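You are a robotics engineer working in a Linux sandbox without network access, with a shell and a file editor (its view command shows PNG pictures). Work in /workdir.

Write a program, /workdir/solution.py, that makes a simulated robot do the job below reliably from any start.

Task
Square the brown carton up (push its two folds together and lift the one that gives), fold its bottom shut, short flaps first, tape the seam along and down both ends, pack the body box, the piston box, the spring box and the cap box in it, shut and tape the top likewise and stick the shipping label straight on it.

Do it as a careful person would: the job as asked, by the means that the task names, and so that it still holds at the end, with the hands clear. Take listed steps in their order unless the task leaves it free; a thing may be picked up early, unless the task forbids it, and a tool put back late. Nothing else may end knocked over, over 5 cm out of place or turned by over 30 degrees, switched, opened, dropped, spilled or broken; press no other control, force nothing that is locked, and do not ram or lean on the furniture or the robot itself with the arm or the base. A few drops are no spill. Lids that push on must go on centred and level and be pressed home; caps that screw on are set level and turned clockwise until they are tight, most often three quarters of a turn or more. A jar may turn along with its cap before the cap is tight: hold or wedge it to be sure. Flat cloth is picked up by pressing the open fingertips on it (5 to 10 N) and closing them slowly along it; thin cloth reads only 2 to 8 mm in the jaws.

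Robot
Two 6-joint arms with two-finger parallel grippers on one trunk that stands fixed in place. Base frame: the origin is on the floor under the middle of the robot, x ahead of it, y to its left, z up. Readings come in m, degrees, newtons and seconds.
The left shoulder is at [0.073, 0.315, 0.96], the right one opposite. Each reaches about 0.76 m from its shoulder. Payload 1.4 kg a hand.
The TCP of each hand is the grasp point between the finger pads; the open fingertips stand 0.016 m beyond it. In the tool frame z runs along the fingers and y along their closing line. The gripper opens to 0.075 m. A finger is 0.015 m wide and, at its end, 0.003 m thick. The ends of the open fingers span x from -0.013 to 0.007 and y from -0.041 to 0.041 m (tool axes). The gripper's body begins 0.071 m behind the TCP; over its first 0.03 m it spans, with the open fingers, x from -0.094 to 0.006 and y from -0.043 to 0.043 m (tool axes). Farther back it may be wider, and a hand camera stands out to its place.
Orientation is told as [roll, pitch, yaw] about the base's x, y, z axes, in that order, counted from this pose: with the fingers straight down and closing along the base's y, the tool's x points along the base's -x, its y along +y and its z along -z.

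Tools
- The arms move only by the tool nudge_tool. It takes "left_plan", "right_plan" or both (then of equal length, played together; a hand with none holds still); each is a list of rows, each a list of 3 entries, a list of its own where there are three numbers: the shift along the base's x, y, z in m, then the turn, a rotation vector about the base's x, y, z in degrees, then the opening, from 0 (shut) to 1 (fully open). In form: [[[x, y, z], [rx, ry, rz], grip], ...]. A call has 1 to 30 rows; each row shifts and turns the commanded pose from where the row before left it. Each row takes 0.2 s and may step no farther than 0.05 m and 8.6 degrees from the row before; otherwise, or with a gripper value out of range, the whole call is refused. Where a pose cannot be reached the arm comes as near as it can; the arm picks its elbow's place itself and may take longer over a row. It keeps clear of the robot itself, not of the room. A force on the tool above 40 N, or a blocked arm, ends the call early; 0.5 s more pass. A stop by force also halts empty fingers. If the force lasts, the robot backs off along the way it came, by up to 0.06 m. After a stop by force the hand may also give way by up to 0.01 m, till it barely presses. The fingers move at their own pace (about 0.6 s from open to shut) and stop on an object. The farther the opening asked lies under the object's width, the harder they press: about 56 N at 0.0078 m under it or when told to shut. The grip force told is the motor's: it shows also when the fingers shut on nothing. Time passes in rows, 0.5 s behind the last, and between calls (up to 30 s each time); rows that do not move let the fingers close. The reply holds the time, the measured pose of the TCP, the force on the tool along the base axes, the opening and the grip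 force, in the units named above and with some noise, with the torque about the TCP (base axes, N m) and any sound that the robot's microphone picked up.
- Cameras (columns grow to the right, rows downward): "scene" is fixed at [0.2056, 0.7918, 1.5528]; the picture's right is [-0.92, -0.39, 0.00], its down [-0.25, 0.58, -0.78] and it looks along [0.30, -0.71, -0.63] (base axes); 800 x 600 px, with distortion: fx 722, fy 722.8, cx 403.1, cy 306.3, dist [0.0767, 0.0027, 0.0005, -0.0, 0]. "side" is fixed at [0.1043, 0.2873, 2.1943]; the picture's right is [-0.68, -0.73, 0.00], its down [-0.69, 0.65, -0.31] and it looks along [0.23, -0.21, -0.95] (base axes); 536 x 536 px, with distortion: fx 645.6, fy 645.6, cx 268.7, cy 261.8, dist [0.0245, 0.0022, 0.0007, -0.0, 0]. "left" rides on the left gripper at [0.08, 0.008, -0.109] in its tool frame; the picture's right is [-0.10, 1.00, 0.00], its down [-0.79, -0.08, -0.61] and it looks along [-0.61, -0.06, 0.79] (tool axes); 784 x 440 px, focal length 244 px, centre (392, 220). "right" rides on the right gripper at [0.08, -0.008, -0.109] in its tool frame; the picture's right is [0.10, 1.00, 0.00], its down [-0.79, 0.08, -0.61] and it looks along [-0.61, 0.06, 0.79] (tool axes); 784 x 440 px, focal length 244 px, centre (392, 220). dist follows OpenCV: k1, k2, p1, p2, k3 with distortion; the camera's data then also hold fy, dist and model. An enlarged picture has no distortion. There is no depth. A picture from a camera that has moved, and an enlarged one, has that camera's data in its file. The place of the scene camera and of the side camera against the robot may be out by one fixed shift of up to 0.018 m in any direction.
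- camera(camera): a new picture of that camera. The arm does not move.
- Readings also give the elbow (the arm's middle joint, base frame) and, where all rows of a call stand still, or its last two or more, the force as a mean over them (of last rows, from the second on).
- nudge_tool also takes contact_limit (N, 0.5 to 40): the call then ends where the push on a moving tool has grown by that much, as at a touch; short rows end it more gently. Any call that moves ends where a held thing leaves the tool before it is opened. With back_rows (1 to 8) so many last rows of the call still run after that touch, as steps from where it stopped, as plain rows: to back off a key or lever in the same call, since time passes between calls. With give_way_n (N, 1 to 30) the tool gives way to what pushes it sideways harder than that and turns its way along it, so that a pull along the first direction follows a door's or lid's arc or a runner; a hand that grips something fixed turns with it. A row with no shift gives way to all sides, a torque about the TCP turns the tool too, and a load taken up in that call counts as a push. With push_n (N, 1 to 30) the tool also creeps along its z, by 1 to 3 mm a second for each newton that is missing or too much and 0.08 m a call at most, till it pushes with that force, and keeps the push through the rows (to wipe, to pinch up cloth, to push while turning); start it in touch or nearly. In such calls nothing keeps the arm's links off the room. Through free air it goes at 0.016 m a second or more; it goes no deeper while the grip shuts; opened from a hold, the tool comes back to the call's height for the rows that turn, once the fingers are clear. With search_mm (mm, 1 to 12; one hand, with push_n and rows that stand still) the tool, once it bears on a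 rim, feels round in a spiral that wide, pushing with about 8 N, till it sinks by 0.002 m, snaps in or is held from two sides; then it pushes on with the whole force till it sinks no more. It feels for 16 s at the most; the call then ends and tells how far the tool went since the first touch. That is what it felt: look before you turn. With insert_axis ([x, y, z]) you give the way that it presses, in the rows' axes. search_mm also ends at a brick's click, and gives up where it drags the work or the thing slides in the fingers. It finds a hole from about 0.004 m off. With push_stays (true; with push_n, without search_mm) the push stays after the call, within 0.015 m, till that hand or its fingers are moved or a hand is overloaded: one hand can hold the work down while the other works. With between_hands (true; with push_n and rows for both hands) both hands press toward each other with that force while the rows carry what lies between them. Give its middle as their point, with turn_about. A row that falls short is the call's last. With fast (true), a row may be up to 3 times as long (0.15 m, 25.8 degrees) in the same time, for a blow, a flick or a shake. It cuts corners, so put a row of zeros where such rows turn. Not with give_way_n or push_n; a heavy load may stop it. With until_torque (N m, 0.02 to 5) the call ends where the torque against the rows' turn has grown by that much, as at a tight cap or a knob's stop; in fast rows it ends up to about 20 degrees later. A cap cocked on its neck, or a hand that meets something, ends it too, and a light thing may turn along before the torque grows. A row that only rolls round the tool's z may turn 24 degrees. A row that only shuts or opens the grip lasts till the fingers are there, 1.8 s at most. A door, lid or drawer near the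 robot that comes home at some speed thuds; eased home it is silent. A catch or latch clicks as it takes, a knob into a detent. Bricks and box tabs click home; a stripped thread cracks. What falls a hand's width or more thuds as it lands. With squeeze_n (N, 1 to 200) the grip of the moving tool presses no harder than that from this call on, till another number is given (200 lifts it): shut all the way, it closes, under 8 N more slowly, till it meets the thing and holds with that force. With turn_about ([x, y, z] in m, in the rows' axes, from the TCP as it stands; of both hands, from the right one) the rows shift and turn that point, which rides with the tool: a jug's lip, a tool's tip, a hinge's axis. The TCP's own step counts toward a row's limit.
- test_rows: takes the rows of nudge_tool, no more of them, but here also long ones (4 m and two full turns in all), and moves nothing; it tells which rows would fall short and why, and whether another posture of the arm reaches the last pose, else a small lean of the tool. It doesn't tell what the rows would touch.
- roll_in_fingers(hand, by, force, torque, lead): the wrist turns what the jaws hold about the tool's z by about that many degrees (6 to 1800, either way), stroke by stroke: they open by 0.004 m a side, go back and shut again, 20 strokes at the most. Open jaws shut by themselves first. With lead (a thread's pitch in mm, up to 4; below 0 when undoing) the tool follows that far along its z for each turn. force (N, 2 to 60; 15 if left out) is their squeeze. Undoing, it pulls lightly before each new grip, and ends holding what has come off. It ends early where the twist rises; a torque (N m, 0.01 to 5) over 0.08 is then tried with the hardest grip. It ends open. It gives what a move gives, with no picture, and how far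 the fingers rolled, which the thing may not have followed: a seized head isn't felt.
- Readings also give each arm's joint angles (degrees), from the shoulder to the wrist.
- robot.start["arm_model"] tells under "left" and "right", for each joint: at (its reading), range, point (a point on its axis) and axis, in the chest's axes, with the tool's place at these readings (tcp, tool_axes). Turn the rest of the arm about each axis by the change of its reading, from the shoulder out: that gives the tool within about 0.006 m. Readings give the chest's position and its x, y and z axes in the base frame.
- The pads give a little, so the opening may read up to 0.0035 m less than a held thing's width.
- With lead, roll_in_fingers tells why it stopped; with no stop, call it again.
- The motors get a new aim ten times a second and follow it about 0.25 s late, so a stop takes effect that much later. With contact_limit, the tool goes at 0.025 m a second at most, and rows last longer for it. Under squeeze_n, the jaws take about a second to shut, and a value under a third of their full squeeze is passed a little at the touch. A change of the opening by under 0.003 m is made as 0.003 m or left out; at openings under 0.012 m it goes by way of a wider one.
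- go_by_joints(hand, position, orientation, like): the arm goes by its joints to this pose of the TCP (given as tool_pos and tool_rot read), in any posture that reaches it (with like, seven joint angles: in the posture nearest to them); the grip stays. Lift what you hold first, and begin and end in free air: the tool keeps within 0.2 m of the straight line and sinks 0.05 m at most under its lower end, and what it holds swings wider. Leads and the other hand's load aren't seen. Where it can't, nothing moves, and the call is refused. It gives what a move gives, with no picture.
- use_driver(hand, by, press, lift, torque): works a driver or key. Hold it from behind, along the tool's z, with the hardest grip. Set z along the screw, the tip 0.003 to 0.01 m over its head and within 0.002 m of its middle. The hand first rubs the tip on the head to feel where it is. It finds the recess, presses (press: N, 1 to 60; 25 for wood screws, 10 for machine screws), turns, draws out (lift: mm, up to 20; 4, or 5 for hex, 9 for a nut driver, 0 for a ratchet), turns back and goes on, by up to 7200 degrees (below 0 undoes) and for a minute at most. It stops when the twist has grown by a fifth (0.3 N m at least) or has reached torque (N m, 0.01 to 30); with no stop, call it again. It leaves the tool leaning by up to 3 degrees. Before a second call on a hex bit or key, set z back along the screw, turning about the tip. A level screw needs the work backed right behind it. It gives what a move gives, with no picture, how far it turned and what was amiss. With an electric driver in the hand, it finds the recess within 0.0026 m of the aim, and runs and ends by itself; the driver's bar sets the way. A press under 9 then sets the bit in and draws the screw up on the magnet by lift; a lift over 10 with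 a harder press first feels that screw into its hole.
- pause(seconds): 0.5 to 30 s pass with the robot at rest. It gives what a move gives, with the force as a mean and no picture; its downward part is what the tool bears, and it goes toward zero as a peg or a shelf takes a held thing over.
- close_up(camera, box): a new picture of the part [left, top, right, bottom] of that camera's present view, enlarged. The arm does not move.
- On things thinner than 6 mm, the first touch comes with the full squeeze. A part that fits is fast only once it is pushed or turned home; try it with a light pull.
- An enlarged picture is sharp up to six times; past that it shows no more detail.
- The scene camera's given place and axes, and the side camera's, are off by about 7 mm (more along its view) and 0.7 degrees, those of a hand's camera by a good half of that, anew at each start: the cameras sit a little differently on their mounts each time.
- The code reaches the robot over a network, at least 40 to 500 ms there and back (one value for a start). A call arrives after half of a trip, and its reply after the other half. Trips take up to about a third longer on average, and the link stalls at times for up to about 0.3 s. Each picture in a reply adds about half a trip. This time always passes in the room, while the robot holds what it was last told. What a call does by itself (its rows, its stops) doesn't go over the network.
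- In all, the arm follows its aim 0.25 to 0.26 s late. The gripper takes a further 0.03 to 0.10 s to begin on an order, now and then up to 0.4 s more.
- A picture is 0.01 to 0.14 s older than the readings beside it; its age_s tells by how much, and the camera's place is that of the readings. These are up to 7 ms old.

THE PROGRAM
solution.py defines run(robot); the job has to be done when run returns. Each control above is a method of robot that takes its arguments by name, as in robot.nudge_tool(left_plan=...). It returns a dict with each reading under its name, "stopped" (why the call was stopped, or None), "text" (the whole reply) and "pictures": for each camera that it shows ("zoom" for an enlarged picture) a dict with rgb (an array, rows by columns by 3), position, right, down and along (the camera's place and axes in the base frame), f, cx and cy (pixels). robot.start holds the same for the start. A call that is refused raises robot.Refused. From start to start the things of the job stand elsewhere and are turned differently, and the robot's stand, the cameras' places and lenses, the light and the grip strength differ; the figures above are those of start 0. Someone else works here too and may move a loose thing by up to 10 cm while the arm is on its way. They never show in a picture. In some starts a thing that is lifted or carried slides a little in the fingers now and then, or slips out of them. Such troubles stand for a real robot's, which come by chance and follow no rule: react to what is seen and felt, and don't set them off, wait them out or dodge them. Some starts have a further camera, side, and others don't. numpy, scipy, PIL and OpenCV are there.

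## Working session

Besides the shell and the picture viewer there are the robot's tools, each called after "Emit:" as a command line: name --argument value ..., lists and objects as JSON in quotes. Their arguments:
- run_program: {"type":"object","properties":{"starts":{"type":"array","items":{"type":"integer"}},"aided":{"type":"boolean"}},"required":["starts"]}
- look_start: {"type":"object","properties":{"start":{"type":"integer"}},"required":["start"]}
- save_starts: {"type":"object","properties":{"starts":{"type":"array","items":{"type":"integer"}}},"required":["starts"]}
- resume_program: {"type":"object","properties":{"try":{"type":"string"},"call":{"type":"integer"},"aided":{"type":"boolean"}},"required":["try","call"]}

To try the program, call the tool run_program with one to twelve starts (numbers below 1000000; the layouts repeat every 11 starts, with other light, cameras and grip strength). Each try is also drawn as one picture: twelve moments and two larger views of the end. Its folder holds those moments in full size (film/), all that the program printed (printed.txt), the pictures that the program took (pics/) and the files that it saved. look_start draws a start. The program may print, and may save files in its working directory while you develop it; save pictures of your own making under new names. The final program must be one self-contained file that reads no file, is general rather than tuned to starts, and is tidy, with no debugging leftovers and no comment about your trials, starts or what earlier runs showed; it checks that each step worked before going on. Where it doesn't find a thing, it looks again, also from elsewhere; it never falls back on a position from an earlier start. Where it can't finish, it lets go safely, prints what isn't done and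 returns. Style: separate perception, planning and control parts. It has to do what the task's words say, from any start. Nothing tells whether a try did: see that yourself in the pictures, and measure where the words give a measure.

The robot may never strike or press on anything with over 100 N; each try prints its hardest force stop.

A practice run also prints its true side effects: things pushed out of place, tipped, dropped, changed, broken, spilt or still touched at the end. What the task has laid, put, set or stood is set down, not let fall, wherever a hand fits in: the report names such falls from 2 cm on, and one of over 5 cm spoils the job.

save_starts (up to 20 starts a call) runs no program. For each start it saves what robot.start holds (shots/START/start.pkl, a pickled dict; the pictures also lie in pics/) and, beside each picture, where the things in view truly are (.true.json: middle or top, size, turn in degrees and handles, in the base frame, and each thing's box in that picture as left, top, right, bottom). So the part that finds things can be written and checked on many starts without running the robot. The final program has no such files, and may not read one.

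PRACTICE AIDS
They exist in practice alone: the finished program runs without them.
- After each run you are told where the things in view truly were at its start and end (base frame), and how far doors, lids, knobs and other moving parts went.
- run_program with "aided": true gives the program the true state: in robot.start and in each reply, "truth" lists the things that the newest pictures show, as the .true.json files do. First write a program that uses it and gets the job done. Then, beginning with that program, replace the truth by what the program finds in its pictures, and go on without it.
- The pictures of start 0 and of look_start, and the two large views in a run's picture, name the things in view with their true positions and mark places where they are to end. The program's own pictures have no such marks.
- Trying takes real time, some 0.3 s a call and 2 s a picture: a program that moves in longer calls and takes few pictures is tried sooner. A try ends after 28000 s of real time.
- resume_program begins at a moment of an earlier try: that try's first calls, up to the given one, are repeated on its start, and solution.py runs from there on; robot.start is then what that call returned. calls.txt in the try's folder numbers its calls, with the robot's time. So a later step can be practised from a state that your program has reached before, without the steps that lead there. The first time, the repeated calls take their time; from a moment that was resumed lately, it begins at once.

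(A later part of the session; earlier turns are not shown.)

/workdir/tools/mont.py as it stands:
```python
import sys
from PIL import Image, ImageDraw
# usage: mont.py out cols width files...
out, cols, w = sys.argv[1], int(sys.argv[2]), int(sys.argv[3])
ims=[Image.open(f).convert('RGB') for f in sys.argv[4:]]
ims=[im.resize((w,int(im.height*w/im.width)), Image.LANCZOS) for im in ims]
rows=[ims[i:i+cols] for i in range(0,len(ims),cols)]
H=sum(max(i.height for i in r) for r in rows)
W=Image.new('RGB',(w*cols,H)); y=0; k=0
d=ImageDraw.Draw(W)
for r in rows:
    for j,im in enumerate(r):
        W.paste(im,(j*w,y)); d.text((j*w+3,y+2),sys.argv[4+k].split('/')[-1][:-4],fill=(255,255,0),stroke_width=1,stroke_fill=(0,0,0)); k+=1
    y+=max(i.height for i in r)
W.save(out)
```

```bash
cd /workdir && cat src/dev.py src/keys.py src/world_dev.py exp/m1.py exp/a1.py tools/mk.sh tools/dry.py tools/last.sh tools/off.py tools/lib.py
```

```text
# ---- development helpers ----
from PIL import Image
import pickle, time, sys, os
np.set_printoptions(precision=3, suppress=True, linewidth=170)
_LOG = open('log.txt', 'w')
T = {}
_N = [0]
def log(*a):
    print(*[round(x, 3) if isinstance(x, float) else x for x in a], file=_LOG, flush=True)
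def truth(r):
    T.update({t['name'].replace('brown carton ', ''): t for t in r.get('truth') or []})
class Counted:
    def __init__(self, robot, n=0):
        self._r = robot; self.start = robot.start; self.Refused = robot.Refused; _N[0] = n; truth(robot.start)
    def __getattr__(self, name):
        def call(**kw):
            r = getattr(self._r, name)(**kw); _N[0] += 1; truth(r); return r
        return call
def angles():
    t = T
    if 'brown carton' in t:
        log('      ', ' '.join('%s=%.0f' % (''.join(w[0] for w in n.replace('back', 'k').split()[:2]), t[n]['now']) for n in sorted(t, key=lambda n: n.split()[1:2]) if 'now' in t[n] and (abs(t[n]['now']) > 1.5) and n not in ('back wall', 'right wall')), '|', *[t['brown carton'][k] for k in ('centre', 'yaw', 'tilt')])
QUIET = [False]
def trace(arms, ways):
    r = arms.reading
    f = lambda v, k=1: ' '.join('%.0f' % (k * x) for x in v)
    out = []
    for h, way in ways.items():
        P, W = arms.pose(h), forward(h, way[-1][0])
        out.append('%s %s e %s/%s F %s w%.0f' % (h[0].upper(), f(P.p, 1000), f(P.p - W.p, 1000), f(rotvec(P.R @ W.R.T)), f(r[h + '_force']), 1000 * r[h + '_width']))
        m = min(inverse(h, forward(h, q))[1] for q, _ in way)
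        if m < 2: log('   !! margin', _N[0], h, round(m, 1), way[-1][0].round())
    if not QUIET[0]: log(_N[0], sys._getframe(3).f_code.co_name[:8], 't%.0f' % r['clock'], ' | '.join(out))
    extra = [l[:150] for l in r['text'].split('\n') if l and not l.startswith(('left_', 'right_', 'chest', 'clock', 'left joints', 'right joints', 'stops so far'))]
    if extra or r['stopped']:
        log('   !! STOP' if r['stopped'] else '   !', _N[0], (r['stopped'] or '')[:110], extra)
    n = len(next(iter(ways.values())))
    c = min(clearance(*[arm_spheres(h, ways[h][i][0] if h in ways else arms.joints(h), arms.shape(h)) for h in SIDE]) for i in range(n))
    if c < 0.03: log('   !! arms', _N[0], round(c, 3))
def seen(arms, reply):
    pass
_CAMS = {}
def project(pic, pts):
    d = np.atleast_2d(pts) - pic['position']; z = d @ pic['along']
    return np.c_[pic['cx'] + pic['f'] * (d @ pic['right']) / z, pic['cy'] + pic['f'] * (d @ pic['down']) / z]
def keep(arms, pic, name):
    Image.fromarray(pic['rgb']).save(name + '.png')
    pickle.dump({'pic': {k: v for k, v in pic.items() if k != 'rgb'}, 'state': {k: v for k, v in arms.reading.items() if k not in ('pictures', 'truth')}, 'truth': dict(T)}, open(name + '.pkl', 'wb'))
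def shot(arms, cam, name):
    pic = arms.picture(cam); keep(arms, pic, name); return pic
def zoom(arms, cam, point, radius, name):
    if cam not in _CAMS:
        _CAMS[cam] = arms.robot.start.get('pictures', {}).get(cam) or arms.picture(cam)
    pic = _CAMS[cam]
    u, v = project(pic, point)[0]
    s = radius * pic['f'] / np.linalg.norm(point - pic['position'])
    H, W = pic['rgb'].shape[:2]
    sx, sy = min(s * W / H, W / 2), min(s, H / 2)
    u, v = np.clip(u, sx, W - sx), np.clip(v, sy, H - sy)
    keep(arms, arms.picture(cam, [u - sx, v - sy, u + sx, v + sy]), name)
def _pack(v):
    if isinstance(v, Pose): return ('Pose', v.p, v.R)
    if isinstance(v, dict): return {k: _pack(x) for k, x in v.items()}
    if isinstance(v, (tuple, list)): return type(v)(_pack(x) for x in v)
    if type(v).__module__ not in ('builtins', 'numpy') and hasattr(v, '__dict__'): return ('Obj', type(v).__name__, _pack(vars(v)))
    return v
def _unpack(v):
    if isinstance(v, tuple) and len(v) == 3 and isinstance(v[0], str) and v[0] == 'Pose': return Pose(v[1], v[2])
    if isinstance(v, tuple) and len(v) == 3 and isinstance(v[0], str) and v[0] == 'Obj':
        o = object.__new__(globals()[v[1]]); vars(o).update(_unpack(v[2])); return o
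    if isinstance(v, dict): return {k: _unpack(x) for k, x in v.items()}
    if isinstance(v, (tuple, list)): return type(v)(_unpack(x) for x in v)
    return v
def checkpoint(name, arms, state):
    log('== checkpoint', name, 'call', _N[0])
    pickle.dump(_pack({'n': _N[0], 'arms': {k: v for k, v in vars(arms).items() if k not in ('robot', 'reading')}, 'state': state, 'T': dict(T)}), open('cp_%s.pkl' % name, 'wb'))
def restore(run, name, arms):
    S = _unpack(pickle.load(open('/workdir/runs/%s/cp_%s.pkl' % (run, name), 'rb')))
    vars(arms).update(S['arms']); _N[0] = S['n']
    for k, v in S['T'].items(): T.setdefault(k, v)
    return S['state']

_KEYS = {0: [0.2056, 0.7918, 1.5528, 0.2538, 0.5938, 0.9582], 1: [0.6667, 0.6412, 1.4247, 0.3357, 0.2093, 0.956], 2: [-0.3847, 1.2484, 1.7444, 0.2827, 0.2784, 0.9558], 3: [-0.1093, -0.4008, 1.565, 0.3243, 0.3323, 0.9904], 4: [-0.2505, 1.2318, 1.7143, 0.3405, 0.2046, 0.9569], 5: [0.3639, 1.1421, 1.7744, 0.2176, 0.6128, 0.9584], 6: [0.8767, 0.5492, 1.5259, 0.2608, 0.3736, 0.9979], 7: [0.8378, 0.4897, 1.5965, 0.2957, 0.2599, 0.9924], 8: [0.4226, 0.9347, 1.4274, 0.2426, 0.5993, 0.9581], 9: [0.9343, 0.7797, 1.4111, 0.2409, 0.4875, 1.0124], 10: [0.7355, 0.9219, 1.3944, 0.1611, 0.5373, 1.0195], 11: [0.8774, 0.7008, 1.414, 0.3118, 0.3092, 0.9561], 12: [0.5661, 0.7485, 1.6052, 0.2928, 0.5612, 0.9578], 13: [-0.3397, 1.2593, 1.768, 0.2882, 0.337, 0.9562], 14: [0.821, 0.5429, 1.6875, 0.324, 0.3771, 0.9827], 15: [0.9595, 0.3911, 1.5251, 0.3234, 0.2311, 1.0115], 16: [0.2775, 0.722, 1.6784, 0.2157, 0.6135, 0.9584], 17: [0.2176, -0.4604, 1.676, 0.2777, 0.4247, 1.0287], 18: [0.6002, 0.6339, 1.5565, 0.2904, 0.2651, 0.9562], 19: [0.4613, 0.773, 1.4734, 0.3357, 0.2826, 0.9563]}
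def which(robot):
    k = np.r_[robot.start['pictures']['scene']['position'], robot.start['left_tool_pos']]
    return min(_KEYS, key=lambda n: np.linalg.norm(k - _KEYS[n]))

_LAYOUT = {0: {'brown carton': {'centre': [0.534, 0.087, 0.742], 'yaw': -106.0, 'tilt': 0}, 'body box': {'centre': [0.487, 0.387, 0.762], 'yaw': -88.0, 'tilt': 0}, 'piston box': {'centre': [0.487, 0.299, 0.762], 'yaw': -93.0, 'tilt': 0}, 'spring box': {'centre': [0.609, 0.387, 0.762], 'yaw': -91.0, 'tilt': 0}, 'cap box': {'centre': [0.609, 0.299, 0.762], 'yaw': -87.0, 'tilt': 0}, 'shipping label': {'centre': [0.502, -0.382, 0.815], 'yaw': -115.0, 'tilt': 0}, 'grey goods tray': {'centre': [0.548, 0.343, 0.745], 'yaw': -90.0, 'tilt': 0}}, 1: {'brown carton': {'centre': [0.421, 0.009, 0.742], 'yaw': -69.0, 'tilt': 0}, 'body box': {'centre': [0.393, 0.293, 0.762], 'yaw': -88.0, 'tilt': 0}, 'piston box': {'centre': [0.393, 0.205, 0.762], 'yaw': -93.0, 'tilt': 0}, 'spring box': {'centre': [0.515, 0.292, 0.762], 'yaw': -91.0, 'tilt': 0}, 'cap box': {'centre': [0.515, 0.204, 0.762], 'yaw': -87.0, 'tilt': 0}, 'shipping label': {'centre': [0.381, -0.491, 0.815], 'yaw': -101.0, 'tilt': 0}, 'grey goods tray': {'centre': [0.454, 0.248, 0.745], 'yaw': -90.0, 'tilt': 0}, 'red tape gun': {'centre': [0.481, -0.298, 0.769], 'yaw': -2.0, 'tilt': 0}}, 2: {'brown carton': {'centre': [0.398, 0.115, 0.742], 'yaw': -84.0, 'tilt': 0}, 'body box': {'centre': [0.33, 0.384, 0.762], 'yaw': -89.0, 'tilt': 0}, 'piston box': {'centre': [0.328, 0.296, 0.762], 'yaw': -94.0, 'tilt': 0}, 'spring box': {'centre': [0.452, 0.381, 0.762], 'yaw': -92.0, 'tilt': 0}, 'cap box': {'centre': [0.45, 0.293, 0.762], 'yaw': -88.0, 'tilt': 0}, 'shipping label': {'centre': [0.331, -0.387, 0.815], 'yaw': -80.0, 'tilt': 0}, 'grey goods tray': {'centre':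 [0.39, 0.339, 0.745], 'yaw': -91.0, 'tilt': 0}, 'red tape gun': {'centre': [0.423, -0.217, 0.769], 'yaw': 1.0, 'tilt': 0}}, 3: {'brown carton': {'centre': [0.42, 0.167, 0.742], 'yaw': -78.0, 'tilt': 0}, 'body box': {'centre': [0.387, 0.437, 0.762], 'yaw': -88.0, 'tilt': 0}, 'piston box': {'centre': [0.387, 0.349, 0.762], 'yaw': -93.0, 'tilt': 0}, 'spring box': {'centre': [0.509, 0.437, 0.762], 'yaw': -91.0, 'tilt': 0}, 'cap box': {'centre': [0.509, 0.349, 0.762], 'yaw': -87.0, 'tilt': 0}, 'shipping label': {'centre': [0.422, -0.337, 0.815], 'yaw': -97.0, 'tilt': 0}, 'grey goods tray': {'centre': [0.448, 0.393, 0.745], 'yaw': -90.0, 'tilt': 0}, 'red tape gun': {'centre': [0.461, -0.164, 0.769], 'yaw': -3.0, 'tilt': 0}}, 4: {'brown carton': {'centre': [0.458, 0.032, 0.742], 'yaw': 19.0, 'tilt': 0}, 'body box': {'centre': [0.388, 0.326, 0.762], 'yaw': -83.0, 'tilt': 0}, 'piston box': {'centre': [0.396, 0.239, 0.762], 'yaw': -88.0, 'tilt': 0}, 'spring box': {'centre': [0.51, 0.336, 0.762], 'yaw': -86.0, 'tilt': 0}, 'cap box': {'centre': [0.517, 0.249, 0.762], 'yaw': -82.0, 'tilt': 0}, 'shipping label': {'centre': [0.424, -0.428, 0.815], 'yaw': -103.0, 'tilt': 0}, 'grey goods tray': {'centre': [0.453, 0.288, 0.745], 'yaw': -85.0, 'tilt': 0}, 'red tape gun': {'centre': [0.472, -0.261, 0.769], 'yaw': 6.0, 'tilt': 0}}, 5: {'brown carton': {'centre': [0.545, 0.173, 0.742], 'yaw': -88.0, 'tilt': 0}, 'body box': {'centre': [0.437, 0.437, 0.762], 'yaw': -88.0, 'tilt': 0}, 'piston box': {'centre': [0.437, 0.349, 0.762], 'yaw': -93.0, 'tilt': 0}, 'spring box': {'centre': [0.559, 0.437, 0.762], 'yaw': -91.0, 'tilt': 0}, 'cap box': {'centre': [0.559, 0.349, 0.762], 'yaw': -87.0, 'tilt': 0}, 'shipping label': {'centre': [0.433, -0.351, 0.815], 'yaw': -106.0, 'tilt': 0}, 'red tape gun':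 {'centre': [0.538, -0.175, 0.769], 'yaw': -2.0, 'tilt': 0}, 'grey goods tray': {'centre': [0.498, 0.393, 0.745], 'yaw': -90.0, 'tilt': 0}}, 6: {'brown carton': {'centre': [0.403, 0.165, 0.742], 'yaw': -90.0, 'tilt': 0}, 'body box': {'centre': [0.337, 0.437, 0.762], 'yaw': -88.0, 'tilt': 0}, 'piston box': {'centre': [0.337, 0.349, 0.762], 'yaw': -93.0, 'tilt': 0}, 'spring box': {'centre': [0.459, 0.437, 0.762], 'yaw': -91.0, 'tilt': 0}, 'cap box': {'centre': [0.459, 0.349, 0.762], 'yaw': -87.0, 'tilt': 0}, 'shipping label': {'centre': [0.377, -0.33, 0.815], 'yaw': -90.0, 'tilt': 0}, 'grey goods tray': {'centre': [0.398, 0.393, 0.745], 'yaw': -90.0, 'tilt': 0}, 'red tape gun': {'centre': [0.443, -0.185, 0.769], 'yaw': 0.0, 'tilt': 0}}, 7: {'brown carton': {'centre': [0.422, 0.057, 0.742], 'yaw': -72.0, 'tilt': 0}, 'body box': {'centre': [0.387, 0.341, 0.762], 'yaw': -89.0, 'tilt': 0}, 'piston box': {'centre': [0.385, 0.253, 0.762], 'yaw': -94.0, 'tilt': 0}, 'spring box': {'centre': [0.509, 0.339, 0.762], 'yaw': -92.0, 'tilt': 0}, 'cap box': {'centre': [0.507, 0.251, 0.762], 'yaw': -88.0, 'tilt': 0}, 'shipping label': {'centre': [0.429, -0.471, 0.815], 'yaw': -83.0, 'tilt': 0}, 'grey goods tray': {'centre': [0.447, 0.296, 0.745], 'yaw': -91.0, 'tilt': 0}}, 8: {'brown carton': {'centre': [0.455, 0.102, 0.742], 'yaw': -72.0, 'tilt': 0}, 'body box': {'centre': [0.437, 0.387, 0.762], 'yaw': -88.0, 'tilt': 0}, 'piston box': {'centre': [0.437, 0.299, 0.762], 'yaw': -93.0, 'tilt': 0}, 'spring box': {'centre': [0.559, 0.387, 0.762], 'yaw': -91.0, 'tilt': 0}, 'cap box': {'centre': [0.559, 0.299, 0.762], 'yaw': -87.0, 'tilt': 0}, 'shipping label': {'centre': [0.435, -0.424, 0.815], 'yaw': -98.0, 'tilt': 0}, 'red tape gun': {'centre': [0.522, -0.212, 0.769], 'yaw': 10.0, 'tilt': 0},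 'grey goods tray': {'centre': [0.498, 0.343, 0.745], 'yaw': -90.0, 'tilt': 0}}, 9: {'brown carton': {'centre': [0.478, 0.003, 0.742], 'yaw': -99.0, 'tilt': 0}, 'body box': {'centre': [0.437, 0.287, 0.762], 'yaw': -88.0, 'tilt': 0}, 'piston box': {'centre': [0.437, 0.199, 0.762], 'yaw': -93.0, 'tilt': 0}, 'spring box': {'centre': [0.559, 0.287, 0.762], 'yaw': -91.0, 'tilt': 0}, 'cap box': {'centre': [0.559, 0.199, 0.762], 'yaw': -87.0, 'tilt': 0}, 'shipping label': {'centre': [0.425, -0.48, 0.815], 'yaw': -107.0, 'tilt': 0}}, 10: {'brown carton': {'centre': [0.505, 0.207, 0.742], 'yaw': -66.0, 'tilt': 0}, 'body box': {'centre': [0.44, 0.49, 0.762], 'yaw': -88.0, 'tilt': 0}, 'piston box': {'centre': [0.439, 0.402, 0.762], 'yaw': -93.0, 'tilt': 0}, 'spring box': {'centre': [0.562, 0.489, 0.762], 'yaw': -91.0, 'tilt': 0}, 'cap box': {'centre': [0.561, 0.401, 0.762], 'yaw': -87.0, 'tilt': 0}, 'shipping label': {'centre': [0.437, -0.316, 0.815], 'yaw': -106.0, 'tilt': 0}, 'red tape gun': {'centre': [0.576, -0.1, 0.769], 'yaw': 0.0, 'tilt': 0}}}
def layout(d, n):
    for k, v in _LAYOUT[n % 11].items():
        d.T.setdefault(k, v)


class World:
    """Development stand-in for perception: the truth."""
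    GUN = {0: (0.595, -0.225, 0), 7: (0.467, -0.293, 0), 9: (0.535, -0.29, 0)}
    OFFSETS = {5: ([0, 0, -.35, .95, -.3, .5], [.4, .3, 0, -.9, .65, -1.7]), 3: ([.5, -.3, .5, .4, 1.3, 1], [.3, -.6, .8, -2.3, -1.2, -1.8])}

    def __init__(self, n):
        L = dict(_LAYOUT[n % 11]); L.setdefault('grey goods tray', {'centre': np.mean([L[k]['centre'] for k in GOODS], 0) - (0, 0, 0.017), 'yaw': -90}); P = lambda k: Pose(L[k]['centre'], rot(Z, L[k]['yaw']))
        self.n = n
        self.tray, self.label = P('grey goods tray'), P('shipping label')
        self.goods = {k: P(k) for k in GOODS}
        self.gun = P('red tape gun') if 'red tape gun' in L else Pose((*self.GUN[n % 11][:2], 0.769), rot(Z, self.GUN[n % 11][2]))
        self.carton, self.opening, self.flaps = P('brown carton'), 2.0, {}
        self.edge = self.tray.p[0] - 0.16; self.gun_home = self.gun

    def fixtures(self):
        x, y = self.tray.p[0], self.label.p[1]
        board = Box(Pose((x + 0.25, self.tray.p[1] - 0.30, TABLE_Z), rot(Y, 25)) * Pose((0.05, 0, 0.18)), (0.05, 0.26, 0.19))
        return TRUNK + [board, Box(self.tray, TRAY_HALF), Box(self.label * Pose((0, 0.013, -0.0375)), FEEDER_HALF + (0, 0.013, 0)),
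                        Box(Pose((x + 0.215, self.tray.p[1] - 0.645 - 0.15, TABLE_Z)), (0.125, 0.15, 0.08)), Box(Pose((0.5, y - 0.22 - 0.2, 1.0)), (1, 0.2, 1))]

    def clutter(self, gun=True):
        return self.fixtures() + [Box(pose, GOODS_HALF) for pose in self.goods.values()] + (gun_boxes(self.gun) if gun and self.gun else [])

    def carton_boxes(self):
        return list(carton_boxes(self.carton, self.opening, self.flaps).values())

    def room(self, gun=True):
        return Room([TABLE] + self.clutter(gun) + self.carton_boxes())

    def see_gun(self, arms):
        for cam in ('side', 'scene', 'right'):
            F = {t['name']: t for t in arms.robot.camera(camera=cam).get('truth') or []}
            if DRY: return
            if 'red tape gun' in F:
                t = F['red tape gun']; log('   gun', t['centre'], t['yaw'], t['tilt'], 'expected', self.gun and self.gun.p, self.gun and round(heading(self.gun.R[:, 0])))
                if self.gun: self.gun = Pose(t['centre'], rot(Z, t['yaw']))
                return

    def see_carton(self, arms):
        r = arms.robot.camera(camera='side')
        if DRY: self.opening = 90 if self.opening > 2 or arms.force('left')[0] == 99 or arms.goal['left'][1][2] < -10 else 2; return
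        F = {t['name'].replace('brown carton ', ''): t for t in r['truth']}
        if 'left wall' in T: self.opening = T['left wall']['now']
        if 'left wall' not in F and 'back wall' in F: self.opening = 180 - F['back wall']['now']
        for w in ('front', 'back', 'left', 'right'):
            for e, name in ((-1, 'bottom'), (1, 'top')):
                if '%s %s flap' % (w, name) in T: self.flaps[w, e] = T['%s %s flap' % (w, name)]['now']
        B = carton_boxes(Pose(), self.opening, self.flaps); a, b = [], []
        for k, box in B.items():
            name = 'brown carton' if k == 'front' else k + ' wall' if isinstance(k, str) else '%s %s flap' % (k[0], 'top' if k[1] > 0 else 'bottom')
            if name in F: a.append(box.frame.p); b.append(F[name]['centre'])
        a, b = np.array(a), np.array(b)
        u, _, v = np.linalg.svd((b - b.mean(0)).T @ (a - a.mean(0))); R = u @ np.diag([1, 1, np.linalg.det(u @ v)]) @ v
        self.carton = Pose(b.mean(0) - R @ a.mean(0), R)
        log('   carton', self.carton.p, 'x', R[:, 0].round(2), 'y', R[:, 1].round(2), 'open %.0f' % self.opening, ' '.join('%s%s=%.0f' % (w.replace('back', 'k')[0], 'bt'[e > 0], v) for (w, e), v in sorted(self.flaps.items(), key=lambda i: i[0][::-1]) if abs(v) > 1.5), 'n', len(a), 'fit %.4f' % np.abs(self.carton * a - b).max())
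DRY = os.getcwd().endswith('dry')
def begin(robot, resume=None):
    robot = Counted(robot); arms = Arms(robot)
    if resume:
        S = restore(*resume, arms); P = S['packer']; P.arms = arms
    else:
        n = which(robot); world = World(n); P = Packer(arms, world)
        if n % 11 in World.OFFSETS: arms.offset = dict(zip(SIDE, map(np.array, World.OFFSETS[n % 11])))
    def cp(name):
        del P.arms; checkpoint(name, arms, {'packer': P}); P.arms = arms
    return P, arms, P.world, cp
def run(robot):
    P, arms, world, cp = begin(robot)
    try:
        P.turn_gun_round(); cp('gun')
        P.place_blank(); cp('blank')
        P.square_up(); cp('square')
        P.carry(standing_pose(*work_place(world), -1), [-90]); cp('up')
        P.fold_short_flaps(); cp('short')
        zoom(arms, 'scene', world.carton * BODY_MIDDLE, 0.2, 'short')
        P.fold_long_flaps(); cp('long')
        zoom(arms, 'scene', world.carton * BODY_MIDDLE, 0.2, 'long')
    except Failed as e:
        log('!! FAILED', e)
#!/bin/bash
# mk.sh files : build an experiment into solution.py
cd /workdir; cat src/geom.py src/space.py src/model.py src/vision.py src/plan.py src/control.py src/steps.py src/dev.py src/keys.py src/world_dev.py exp/m1.py "$@" > solution.py; python3 -m py_compile solution.py
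"""dry.py start : run solution.py against a kinematic stand-in (static truth, start pictures)"""
import sys, os, pickle, json, glob, runpy
sys.path.insert(0,'/workdir/src')
from geom import *
n=int(sys.argv[1]); st=pickle.load(open(f'/workdir/shots/{n}/start.pkl','rb'))
truth={}
for f in glob.glob(f'/workdir/shots/{n}/pics/*.true.json'):
    for t in json.load(open(f))['things']: truth[t['name']]=t
class R:
    class Refused(Exception): pass
    def __init__(s):
        s.start=dict(st,truth=list(truth.values())); s.P={h:Pose(st[h+'_tool_pos'],from_rpy(st[h+'_tool_rot'])) for h in SIDE}; s.t=0; s.w={h:0.075 for h in SIDE}; s.n=0
    def reply(s,pics={}):
        r=dict(s.start,stopped=None,text='clock',clock=s.t,pictures=pics); s.n+=1
        for h in SIDE: r[h+'_tool_pos']=s.P[h].p; r[h+'_tool_rot']=to_rpy(s.P[h].R); r[h+'_width']=s.w[h]
        return r
    def nudge_tool(s,**kw):
        for h in SIDE:
            rows=kw.get(h+'_plan') or []
            assert len(rows)<=30
            for p,w,g in rows:
                assert np.linalg.norm(p)<=0.05 and np.linalg.norm(w)<=8.6 and 0<=g<=1,(p,w,g)
                s.P[h]=Pose(s.P[h].p+p,from_rotvec(w)@s.P[h].R); s.w[h]=max(0.075*g,0.02 if h=="right" and s.P[h].p[2]<0.8 and s.w[h]<0.06 and s.w[h]>0.015 else 0)
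        s.t+=0.5+0.2*max(len(kw.get(h+'_plan') or []) for h in SIDE)
        return s.reply()
    def go_by_joints(s,hand,position,orientation,**kw):
        s.P[hand]=Pose(position,from_rpy(orientation)); s.t+=3; return s.reply()
    def camera(s,camera): return s.reply({camera:st['pictures'][camera]})
    def close_up(s,camera,box): return s.reply({'zoom':st['pictures'][camera]})
    def pause(s,seconds): s.t+=seconds; return s.reply()
os.makedirs('/workdir/tmp/dry',exist_ok=True); os.chdir('/workdir/tmp/dry')
r=R(); runpy.run_path('/workdir/solution.py')['run'](r)
print('start',n,'calls',r.n,'t',round(r.t)); os.system('grep -h "!!" log.txt | cut -c1-110 | head -12')
#!/bin/bash
# last.sh [cols width files...] : print log of newest run and make a montage
cd /workdir/runs; cd $(ls | sort | tail -1); date; pwd; [ -z "$NOLOG" ] && cut -c1-${CUT:-230} log.txt | tail -${TAIL:-60}
if [ $# -gt 2 ]; then c=$1; w=$2; shift 2; python3 /workdir/tools/mont.py /workdir/tmp/m.png $c $w $(ls $@); fi
import os
os.makedirs('/workdir/tmp/dry',exist_ok=True); os.chdir('/workdir/tmp/dry')
exec(''.join(open('/workdir/src/%s.py' % n).read() for n in ('geom','space','model','vision','plan','control','steps','dev','keys','world_dev')))
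def log(*a): print(*[round(x,3) if isinstance(x,float) else x for x in a],flush=True)
def explain(room,left=None,right=None,shapes=None,fingers=None):
    o=[];A=[]
    for hand,pose in (('left',left),('right',right)):
        if pose is not None:
            q,m=inverse(hand,pose); s=arm_spheres(hand,q,(shapes or {}).get(hand,SHUT_HAND)); A.append(s)
            k=int(np.argmin([room.gap(s[i:i+1]) for i in range(7,FINGERS.start)]))+7
            o.append('%s q%s m%.0f room%.0f(%d)%s'%(hand[0],q.round().astype(int).tolist(),m,1000*room.gap(s[7:FINGERS.start]),k-LINKS,'' if fingers is None else ' fing%.0f'%(1000*fingers.gap(s[FINGERS]))))
    print('     ',' | '.join(o),'arms%.0f'%(1000*clearance(*A)) if len(A)==2 else '')
import pickle, json, glob, sys, os
exec(''.join(open('/workdir/src/%s.py' % n).read() for n in ('geom', 'space', 'vision', 'model') if os.path.exists('/workdir/src/%s.py' % n)))
np.set_printoptions(precision=3, suppress=True, linewidth=170)
def loadshot(f):
    d = pickle.load(open(f[:-4] + '.pkl', 'rb')); d['pic']['rgb'] = cv2.imread(f)[:, :, ::-1]; return d
def truths(n):
    T = {}
    for k in [k for k in range(20) if k % 11 == n % 11]:
        for f in glob.glob(f'/workdir/shots/{k}/pics/*.true.json'):
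            for t in json.load(open(f))['things']: T[t['name'].replace('brown carton ', '')] = t
    return T
def draw(view, parts, im=None, col=(255, 0, 255)):
    im = view.rgb.copy() if im is None else im
    for box, c in parts:
        if c:
            P = box.frame * rims(box, view.pose.p, 0.004)[0]
            for u, v in view.project(P[(P - view.pose.p) @ view.pose.R[:, 2] > 0.03]):
                if 0 <= u < im.shape[1] - 1 and 0 <= v < im.shape[0] - 1: im[int(v + .5), int(u + .5)] = col
    return im
def sheet(ims, cols, w, out='/workdir/tmp/m.png'):
    h = max(int(i.shape[0] * w / i.shape[1]) for i in ims)
    ims = [cv2.resize(np.ascontiguousarray(i), (w, int(i.shape[0] * w / i.shape[1])), interpolation=cv2.INTER_AREA) for i in ims]
    ims = [np.pad(i, ((0, h - i.shape[0]), (0, 0), (0, 0))) for i in ims]; ims += [ims[0] * 0] * (-len(ims) % cols)
    cv2.imwrite(out, np.vstack([np.hstack(ims[i:i + cols]) for i in range(0, len(ims), cols)])[:, :, ::-1])
```

View /workdir/start0/pics/000_scene.png

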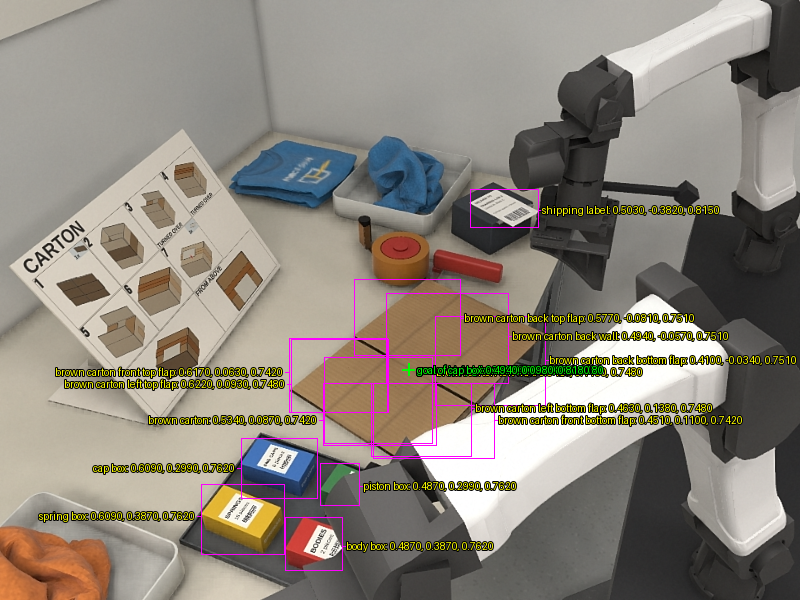

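Emit:
run_program --starts '[5]' --aided true

```text
start 5: the program ran to its end; ended at 197 s after 93 calls; force stops 0; side effects: carton right bottom is still touched; picture: runs/022_start5/film.png
truly, at the start (base frame, m): brown carton middle [0.545, 0.173, 0.742], turned -88.0 degrees; body box middle [0.437, 0.437, 0.762], turned -88.0 degrees; brown carton inside top [0.503, 0.172, 0.818], turned -88.0 degrees; piston box middle [0.437, 0.349, 0.762], turned -93.0 degrees; spring box middle [0.559, 0.437, 0.762], turned -91.0 degrees; cap box middle [0.559, 0.349, 0.762], turned -87.0 degrees; shipping label middle [0.433, -0.351, 0.815], turned -106.0 degrees; brown carton back bottom flap middle [0.464, 0.021, 0.751], turned to 0.0 degrees (shut 90.0, open 0.0); brown carton right bottom flap middle [0.468, -0.009, 0.744], turned to -0.0 degrees (shut 90.0, open 0.0); brown carton front bottom flap middle [0.459, 0.171, 0.742], turned to 0.0 degrees (shut 90.0, open 0.0); brown carton left bottom flap middle [0.462, 0.201, 0.748], turned to 0.0 degrees (shut 90.0, open 0.0); brown carton back wall middle [0.55, 0.023, 0.751], turned to 178.0 degrees (shut 90.0, open 0.0); brown carton left wall middle [0.544, 0.203, 0.748], turned to 2.0 degrees (shut 90.0, open 0.0); red tape gun middle [0.538, -0.175, 0.769], turned -2.0 degrees; grey goods tray middle [0.498, 0.393, 0.745], turned -90.0 degrees; brown carton back top flap middle [0.636, 0.026, 0.751], turned to 0.0 degrees (shut 90.0, open 0.0)
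truly, at the end (base frame, m): brown carton middle [0.459, 0.136, 0.742], turned -52.0 degrees; body box middle [0.437, 0.437, 0.762], turned -88.0 degrees; brown carton inside top [0.426, 0.11, 0.818], turned -52.0 degrees; piston box middle [0.437, 0.349, 0.762], turned -93.0 degrees; spring box middle [0.559, 0.437, 0.762], turned -91.0 degrees; cap box middle [0.561, 0.349, 0.762], turned -87.0 degrees; shipping label middle [0.433, -0.351, 0.815], turned -106.0 degrees; brown carton front bottom flap middle [0.391, 0.083, 0.742], turned to 1.0 degrees (shut 90.0, open 0.0); brown carton back bottom flap middle [0.43, 0.034, 0.882], turned to 0.0 degrees (shut 90.0, open 0.0); brown carton right bottom flap middle [0.479, -0.023, 0.811], turned to 0.3 degrees (shut 90.0, open 0.0); brown carton left bottom flap middle [0.348, 0.145, 0.813], turned to 0.0 degrees (shut 90.0, open 0.0); brown carton back wall middle [0.498, 0.087, 0.882], turned to 114.8 degrees (shut 90.0, open 0.0); brown carton right wall middle [0.544, 0.028, 0.811], turned to 65.2 degrees (shut 90.0, open 0.0); brown carton left wall middle [0.412, 0.196, 0.813], turned to 65.2 degrees (shut 90.0, open 0.0); brown carton front top flap middle [0.527, 0.19, 0.742], turned to 1.0 degrees (shut 90.0, open 0.0); brown carton back top flap middle [0.566, 0.14, 0.882], turned to 0.0 degrees (shut 90.0, open 0.0)
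truly, parts that move: brown carton back bottom flap turns from 90 (shut) to 0 (open) degrees: 0 at the start, -0.5 to 0.4 on the way, 0 at the end; brown carton right bottom flap turns from 90 (shut) to 0 (open) degrees: -0 at the start, -0 to 0.3 on the way, 0.3 at the end; brown carton front bottom flap turns from 90 (shut) to 0 (open) degrees: 0 at the start, -0.1 to 1.1 on the way, 1 at the end; brown carton left bottom flap turns from 90 (shut) to 0 (open) degrees: 0 at the start, 0 to 0 on the way, 0 at the end; brown carton back wall turns from 90 (shut) to 0 (open) degrees: 178 at the start, 45 to 178 on the way, 114.8 at the end; brown carton left wall turns from 90 (shut) to 0 (open) degrees: 2 at the start, 2 to 135 on the way, 65.2 at the end; brown carton back top flap turns from 90 (shut) to 0 (open) degrees: 0 at the start, 0 to 0 on the way, 0 at the end; brown carton front top flap turns from 90 (shut) to 0 (open) degrees: 0 at the start, 0 to 1 on the way, 1 at the end
```

```bash
cd /workdir && TAIL=120 CUT=250 tools/last.sh
```

```text
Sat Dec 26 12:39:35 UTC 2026
/workdir/runs/022_start5
   plan stand [  0.419  -0.202 166.691  -2.646  -0.057] 0.546 0.995 [ 0.081 -0.027]
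   plan turn [  0.469  -0.002 -37.897  16.942  -0.077] 1.092
1 turn_gun t4 L 298 360 1032 e -2 -0 2/0 -0 -0 F -0 0 0 w0
2 take_gun t7 R 458 -187 842 e -3 -0 -4/-0 1 -0 F 2 -0 1 w53
3 take_gun t8 R 461 -188 769 e -0 -0 -2/-0 0 0 F -0 -1 1 w53
4 set_grip t10 R 460 -188 768 e -1 -1 -3/-0 0 0 F 0 2 2 w22
5 take_gun t12 R 455 -189 851 e -5 -2 -5/-1 2 0 F 1 -0 -5 w22
6 put_gun t15 R 393 34 862 e -4 1 -4/-0 1 -0 F -3 -2 -5 w22
7 put_gun t17 R 391 33 789 e -7 -0 -3/0 1 0 F -0 -0 -4 w22
8 settle t17 R 394 32 787 e -3 -2 -5/-1 1 0 F -1 -2 -5 w22
9 settle t18 R 397 33 789 e -0 0 -3/-0 0 -0 F -1 1 -6 w22
10 put_gun t20 R 395 32 782 e -2 -2 2/-1 1 -0 F -2 0 4 w22
11 set_grip t21 R 398 31 780 e 0 -2 -1/-1 -0 -0 F 1 -1 1 w53
12 put_gun t22 R 402 34 857 e 5 1 2/-0 -1 -0 F 0 -1 -1 w53
   gun [0.465, -0.006, 0.779] -38.0 2 expected [ 0.469 -0.002  0.781] -38
15 take_gun t32 R 412 18 855 e 1 1 -1/0 -0 0 F 1 0 0 w53
16 take_gun t33 R 410 16 779 e -1 -1 -2/0 0 0 F -1 -0 -0 w53
17 set_grip t35 R 409 16 778 e -2 -1 -3/0 0 0 F 0 0 3 w22
18 take_gun t37 R 407 15 858 e -4 -2 -8/-0 1 -0 F 0 -0 -5 w22
19 put_gun t43 R 481 -199 849 e 3 -1 -4/-0 -0 -0 F 2 1 -3 w22
20 put_gun t44 R 481 -200 778 e 2 -1 -2/-0 -1 -0 F 1 -0 -2 w22
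21 put_gun t46 R 480 -200 774 e 2 -1 5/0 -0 -0 F 1 -0 3 w22
22 set_grip t47 R 478 -200 770 e -0 -2 2/-0 -0 -0 F 0 -0 1 w53
23 put_gun t48 R 478 -201 844 e -0 -2 0/0 -0 -0 F -1 0 -0 w53
   gun [0.419, -0.2, 0.769] 167.0 0 expected [ 0.419 -0.202  0.769] 167
== checkpoint gun call 24
   carton [0.545 0.173 0.742] x [ 0.03 -1.   -0.  ] y [ 1.    0.03 -0.  ] open 2  n 5 fit 0.0006
   plan blank [   0.564    0.054 -101.654    0.002   32.       8.56     0.028   14.011   11.078   41.458  -29.516] 0.855
   blank off 0.047 13.347
   plan drag [-177.1     0.      0.      9.27   -0.51   80.23   10.48   -2.79   85.06] 1.51
26 drag_bla t57 L 535 252 815 e -2 0 -0/-0 0 0 F -2 1 -1 w0 | R 549 -53 812 e -5 -3 -4/-0 1 0 F -2 -1 1 w0
27 drag_bla t59 L 532 252 765 e -4 1 -0/0 1 0 F 0 0 7 w0 | R 550 -53 764 e -4 -4 -2/-1 1 0 F -2 -2 10 w0
28 drag_bla t61 L 594 204 765 e 7 -1 -1/-0 -1 -0 F -3 2 4 w0 | R 527 -93 764 e -8 -1 -1/-1 2 0 F -0 3 7 w0
29 drag_bla t63 L 593 206 811 e -1 2 -4/1 0 0 F 1 1 -0 w0 | R 524 -93 813 e -3 0 -1/0 0 0 F -1 1 -0 w0
   carton [0.585 0.129 0.742] x [-0.26 -0.97  0.  ] y [ 0.97 -0.26  0.  ] open 2  n 10 fit 0.0007
   blank off 0.003 3.47
== checkpoint blank call 30
   plan square [ -0.02   31.278   7.372  -0.015  26.54   -0.15   41.581 -29.732] 1.122
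31 square_u t69 L 438 192 813 e -1 1 -0/0 0 -0 F 2 0 -1 w0 | R 501 -98 831 e -1 -2 -2/-0 0 0 F 1 0 0 w75
32 square_u t70 L 435 192 763 e -3 1 -2/0 0 -0 F -0 0 1 w0 | R 500 -99 774 e -2 -2 -3/-0 0 0 F -0 -1 1 w75
33 settle t71 L 436 191 763 e -3 0 -2/0 1 0 F 0 1 -0 w0 | R 498 -98 774 e -4 -2 -3/-1 1 0 F 0 0 -1 w75
34 settle t72 L 442 191 768 e 3 0 3/0 -1 0 F 1 0 -1 w0 | R 502 -95 778 e 0 1 0/0 -0 -0 F -0 -0 1 w75
35 settle t73 L 437 190 765 e -1 -1 0/-0 0 -0 F 1 0 1 w0
36 square_u t74 L 432 192 754 e -6 1 4/0 1 -0 F -9 1 17 w0 | R 499 -96 763 e -3 0 0/0 1 -0 F -2 -0 8 w75
   table 0.001 -0.001
37 square_u t77 L 453 185 762 e 1 -2 0/-0 -0 -0 F 0 -1 1 w0
38 settle t78 L 448 189 760 e -3 2 -2/0 0 -0 F 2 1 -2 w0
39 settle t78 L 450 187 761 e -1 -0 -1/-0 0 -0 F 0 -0 -1 w0
40 square_u t80 L 471 182 760 e -2 0 -2/-0 0 0 F -1 -1 1 w0
41 push t81 L 470 181 758 e -1 -0 -1/-0 -0 -0 F -1 0 4 w0
   ledge 0.004
42 push t83 L 466 181 755 e -4 0 -3/-0 0 -0 F -1 -0 14 w0
   carton [0.589 0.125 0.742] x [-0.28 -0.96  0.  ] y [ 0.96 -0.28 -0.  ] open 2  n 8 fit 0.0006
44 square_u t85 R 505 -77 765 e -2 8 2/1 0 1 F -3 -6 0 w75
45 lift_fol t88 R 519 -72 835 e 2 5 2/1 -1 0 F -1 -3 -1 w75
   carton [0.591 0.128 0.742] x [-0.26 -0.96 -0.  ] y [ 0.96 -0.26  0.  ] open 26  n 8 fit 0.0005
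47 lift_fol t94 R 587 108 863 e -1 2 12/1 0 0 F -5 -5 5 w75
   carton [0.593 0.131 0.742] x [-0.24 -0.97  0.  ] y [ 0.97 -0.24 -0.  ] open 135  n 10 fit 0.0009
49 square_u t97 R 553 -11 918 e 0 2 -0/0 -1 0 F 0 1 -0 w75
   carton [0.593 0.131 0.741] x [-0.24 -0.97  0.  ] y [ 0.97 -0.24 -0.  ] open 78  n 10 fit 0.0008
51 lift_fol t103 R 587 108 858 e -1 1 34/4 -1 3 F -6 -6 8 w75
   carton [0.596 0.137 0.742] x [-0.21 -0.98  0.  ] y [ 0.98 -0.21 -0.  ] open 135  n 10 fit 0.0005
53 square_u t106 R 551 -11 918 e -1 2 -1/0 -0 0 F 2 1 0 w75
   carton [0.596 0.137 0.742] x [-0.21 -0.98 -0.  ] y [ 0.98 -0.21 -0.  ] open 86  n 10 fit 0.0005
55 lift_fol t111 R 587 107 854 e -0 4 39/4 -2 3 F -4 -3 10 w75
   carton [0.598 0.142 0.742] x [-0.18 -0.98  0.  ] y [ 0.98 -0.18 -0.  ] open 135  n 10 fit 0.0010
57 square_u t114 R 553 -10 919 e 0 2 1/0 -0 0 F 1 1 -1 w75
   carton [0.598 0.142 0.742] x [-0.18 -0.98  0.  ] y [ 0.98 -0.18 -0.  ] open 90  n 10 fit 0.0007
59 push t116 L 473 187 758 e 4 2 4/0 -1 0 F -3 1 7 w0
60 square_u t117 L 455 197 822 e 1 0 0/0 -0 0 F 1 -1 -0 w0 | R 547 -26 957 e -1 1 -2/0 -0 0 F 1 -0 -1 w75
   carton [0.598 0.142 0.742] x [-0.18 -0.98 -0.  ] y [ 0.98 -0.18 -0.  ] open 90  n 9 fit 0.0006
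== checkpoint square call 61
   plan carry -90 [-109.03   38.27    0.     -0.      0.03   -1.75   67.3    54.52   72.74   68.46   53.81   76.9 ] -0.158
63 approach t138 L 618 290 838 e -0 -2 -1/0 -0 -0 F -0 1 2 w75 | R 569 -5 835 e -1 0 -1/0 -0 0 F -1 -1 0 w0
64 pinch t139 L 619 276 831 e 2 3 11/0 -2 0 F -1 0 3 w75 | R 572 11 819 e -1 0 -2/-0 1 0 F -2 -1 0 w0
65 settle t140 L 621 275 830 e 4 2 10/-0 -1 0 F -3 1 6 w75
66 settle t141 L 621 274 829 e 4 1 9/0 -2 -0 F -2 2 7 w75
67 settle t141 L 620 274 829 e 3 1 9/1 -2 -0 F -3 1 8 w74
68 pinch t143 L 619 261 827 e 3 -4 7/0 -2 -1 F 1 1 1 w75 | R 574 20 821 e -0 1 -0/-0 0 -0 F -3 -2 2 w0
69 pinch t144 L 618 259 826 e 2 -6 6/0 -2 -1 F 3 6 2 w75 | R 574 20 822 e -0 1 0/-0 0 -0 F -1 -6 1 w0
70 pinch t145 L 610 259 831 e -6 -6 -19/0 2 -0 F 1 6 -0 w75 | R 573 20 842 e -2 1 -10/-0 1 -0 F 1 -4 -0 w0
   carton [0.59  0.14  0.753] x [-0.14 -0.99  0.07] y [ 0.99 -0.14 -0.04] open 86  n 10 fit 0.0007
72 pinch t152 L 408 69 911 e 17 -9 13/-1 -5 -0 F -0 -1 1 w75 | R 554 -66 895 e -19 14 -2/2 3 4 F 2 0 -0 w0
   carton [0.453 0.082 0.741] x [ 0.49 -0.87 -0.  ] y [ 0.87  0.49 -0.  ] open 64  n 10 fit 0.0008
74 pinch t154 L 413 65 881 e 23 -13 17/-1 -6 -0 F 1 0 2 w75 | R 554 -67 864 e -19 13 2/2 3 4 F 1 -0 0 w0
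75 pinch t155 L 380 81 864 e -1 -4 -4/1 -0 -1 F 1 -1 0 w75 | R 581 -87 868 e -1 1 2/0 -0 0 F -2 1 -0 w0
76 withdraw t157 L 360 97 869 e -5 -0 -9/2 2 -0 F 0 -1 -0 w75 | R 608 -111 878 e -1 -1 -1/-0 0 -0 F -2 -0 1 w0
   carton [0.412 0.125 0.741] x [ 0.5  -0.86  0.  ] y [ 0.86  0.5  -0.  ] open 43  n 10 fit 0.0008
== checkpoint up call 77
   plan short [ -0.02  -0.01  30.23 -10.33  50.22  15.39  -1.54  43.95   0.01  68.01  16.96  85.21  77.76 -11.92  85.96] -0.748
78 approach t170 L 250 204 861 e 0 0 1/-0 -1 -0 F 0 -1 -0 w0 | R 365 -68 827 e 1 -0 -3/0 0 -0 F -0 -1 1 w0
79 meet_fla t171 L 255 188 856 e -4 2 -3/0 1 -0 F -1 1 0 w0 | R 376 -40 822 e -1 -1 -3/0 0 -0 F -0 -1 1 w0
80 settle t172 L 261 185 862 e 2 -1 3/-0 -1 -0 F 1 0 0 w0 | R 379 -38 825 e 1 0 -1/-0 -0 0 F -0 0 -1 w0
81 settle t173 L 259 184 860 e 0 -2 1/-0 0 -0 F -1 0 -0 w0
82 press_fl t175 L 304 141 865 e 9 -5 5/-1 -2 0 F 0 2 0 w0 | R 361 13 826 e 1 2 0/1 -0 0 F -0 -1 1 w0
   carton [0.411 0.123 0.741] x [ 0.58 -0.81  0.  ] y [0.81 0.58 0.  ] open 63  n 10 fit 0.0006
84 press_fl t176 L 353 146 866 e 14 2 5/1 -3 1 F -1 1 -0 w0 | R 391 50 830 e 10 -2 5/1 -1 -2 F 0 0 1 w0
   carton [0.443 0.126 0.742] x [ 0.56 -0.83 -0.  ] y [ 0.83  0.56 -0.  ] open 64  n 10 fit 0.0006
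86 press_fl t179 L 374 194 860 e -0 10 -1/3 -0 1 F -1 1 -0 w0 | R 444 56 825 e 12 -10 1/-0 -1 -3 F -0 0 0 w0
   carton [0.458 0.135 0.742] x [ 0.61 -0.79 -0.  ] y [ 0.79  0.61 -0.01] open 64  n 10 fit 0.0006
88 fold_sho t181 L 318 139 863 e 3 -3 3/-0 -1 0 F 1 0 1 w0 | R 366 33 828 e 0 1 3/0 -0 0 F 1 0 -0 w0
89 withdraw t182 L 318 139 884 e 3 -2 4/-1 -1 -0 F 0 0 -2 w0 | R 366 33 848 e 0 1 3/0 -0 0 F 0 0 -2 w0
   carton [0.458 0.135 0.742] x [ 0.61 -0.79 -0.  ] y [ 0.79  0.61 -0.  ] open 65  n 9 fit 0.0009
== checkpoint short call 90
   plan long [  0.    15.3  -31.97  -0.02  59.16  16.22  52.27  77.72  37.85  45.66] -1.12
92 approach t193 L 355 67 925 e -0 2 -0/0 0 -0 F 0 2 0 w45
   !! arms 92 0.012
93 approach t197 R 382 26 755 e 1 -20 19/1 1 -1 F -1 -1 0 w0
   ! 93  ['right hand out of reach, approached as far as the arm can: row 15 (row 15: the arm would meet the other arm; short by 0.004 m and 0.0 degrees)']
   !! arms 93 0.012
!! FAILED an arm was stopped on its way
```

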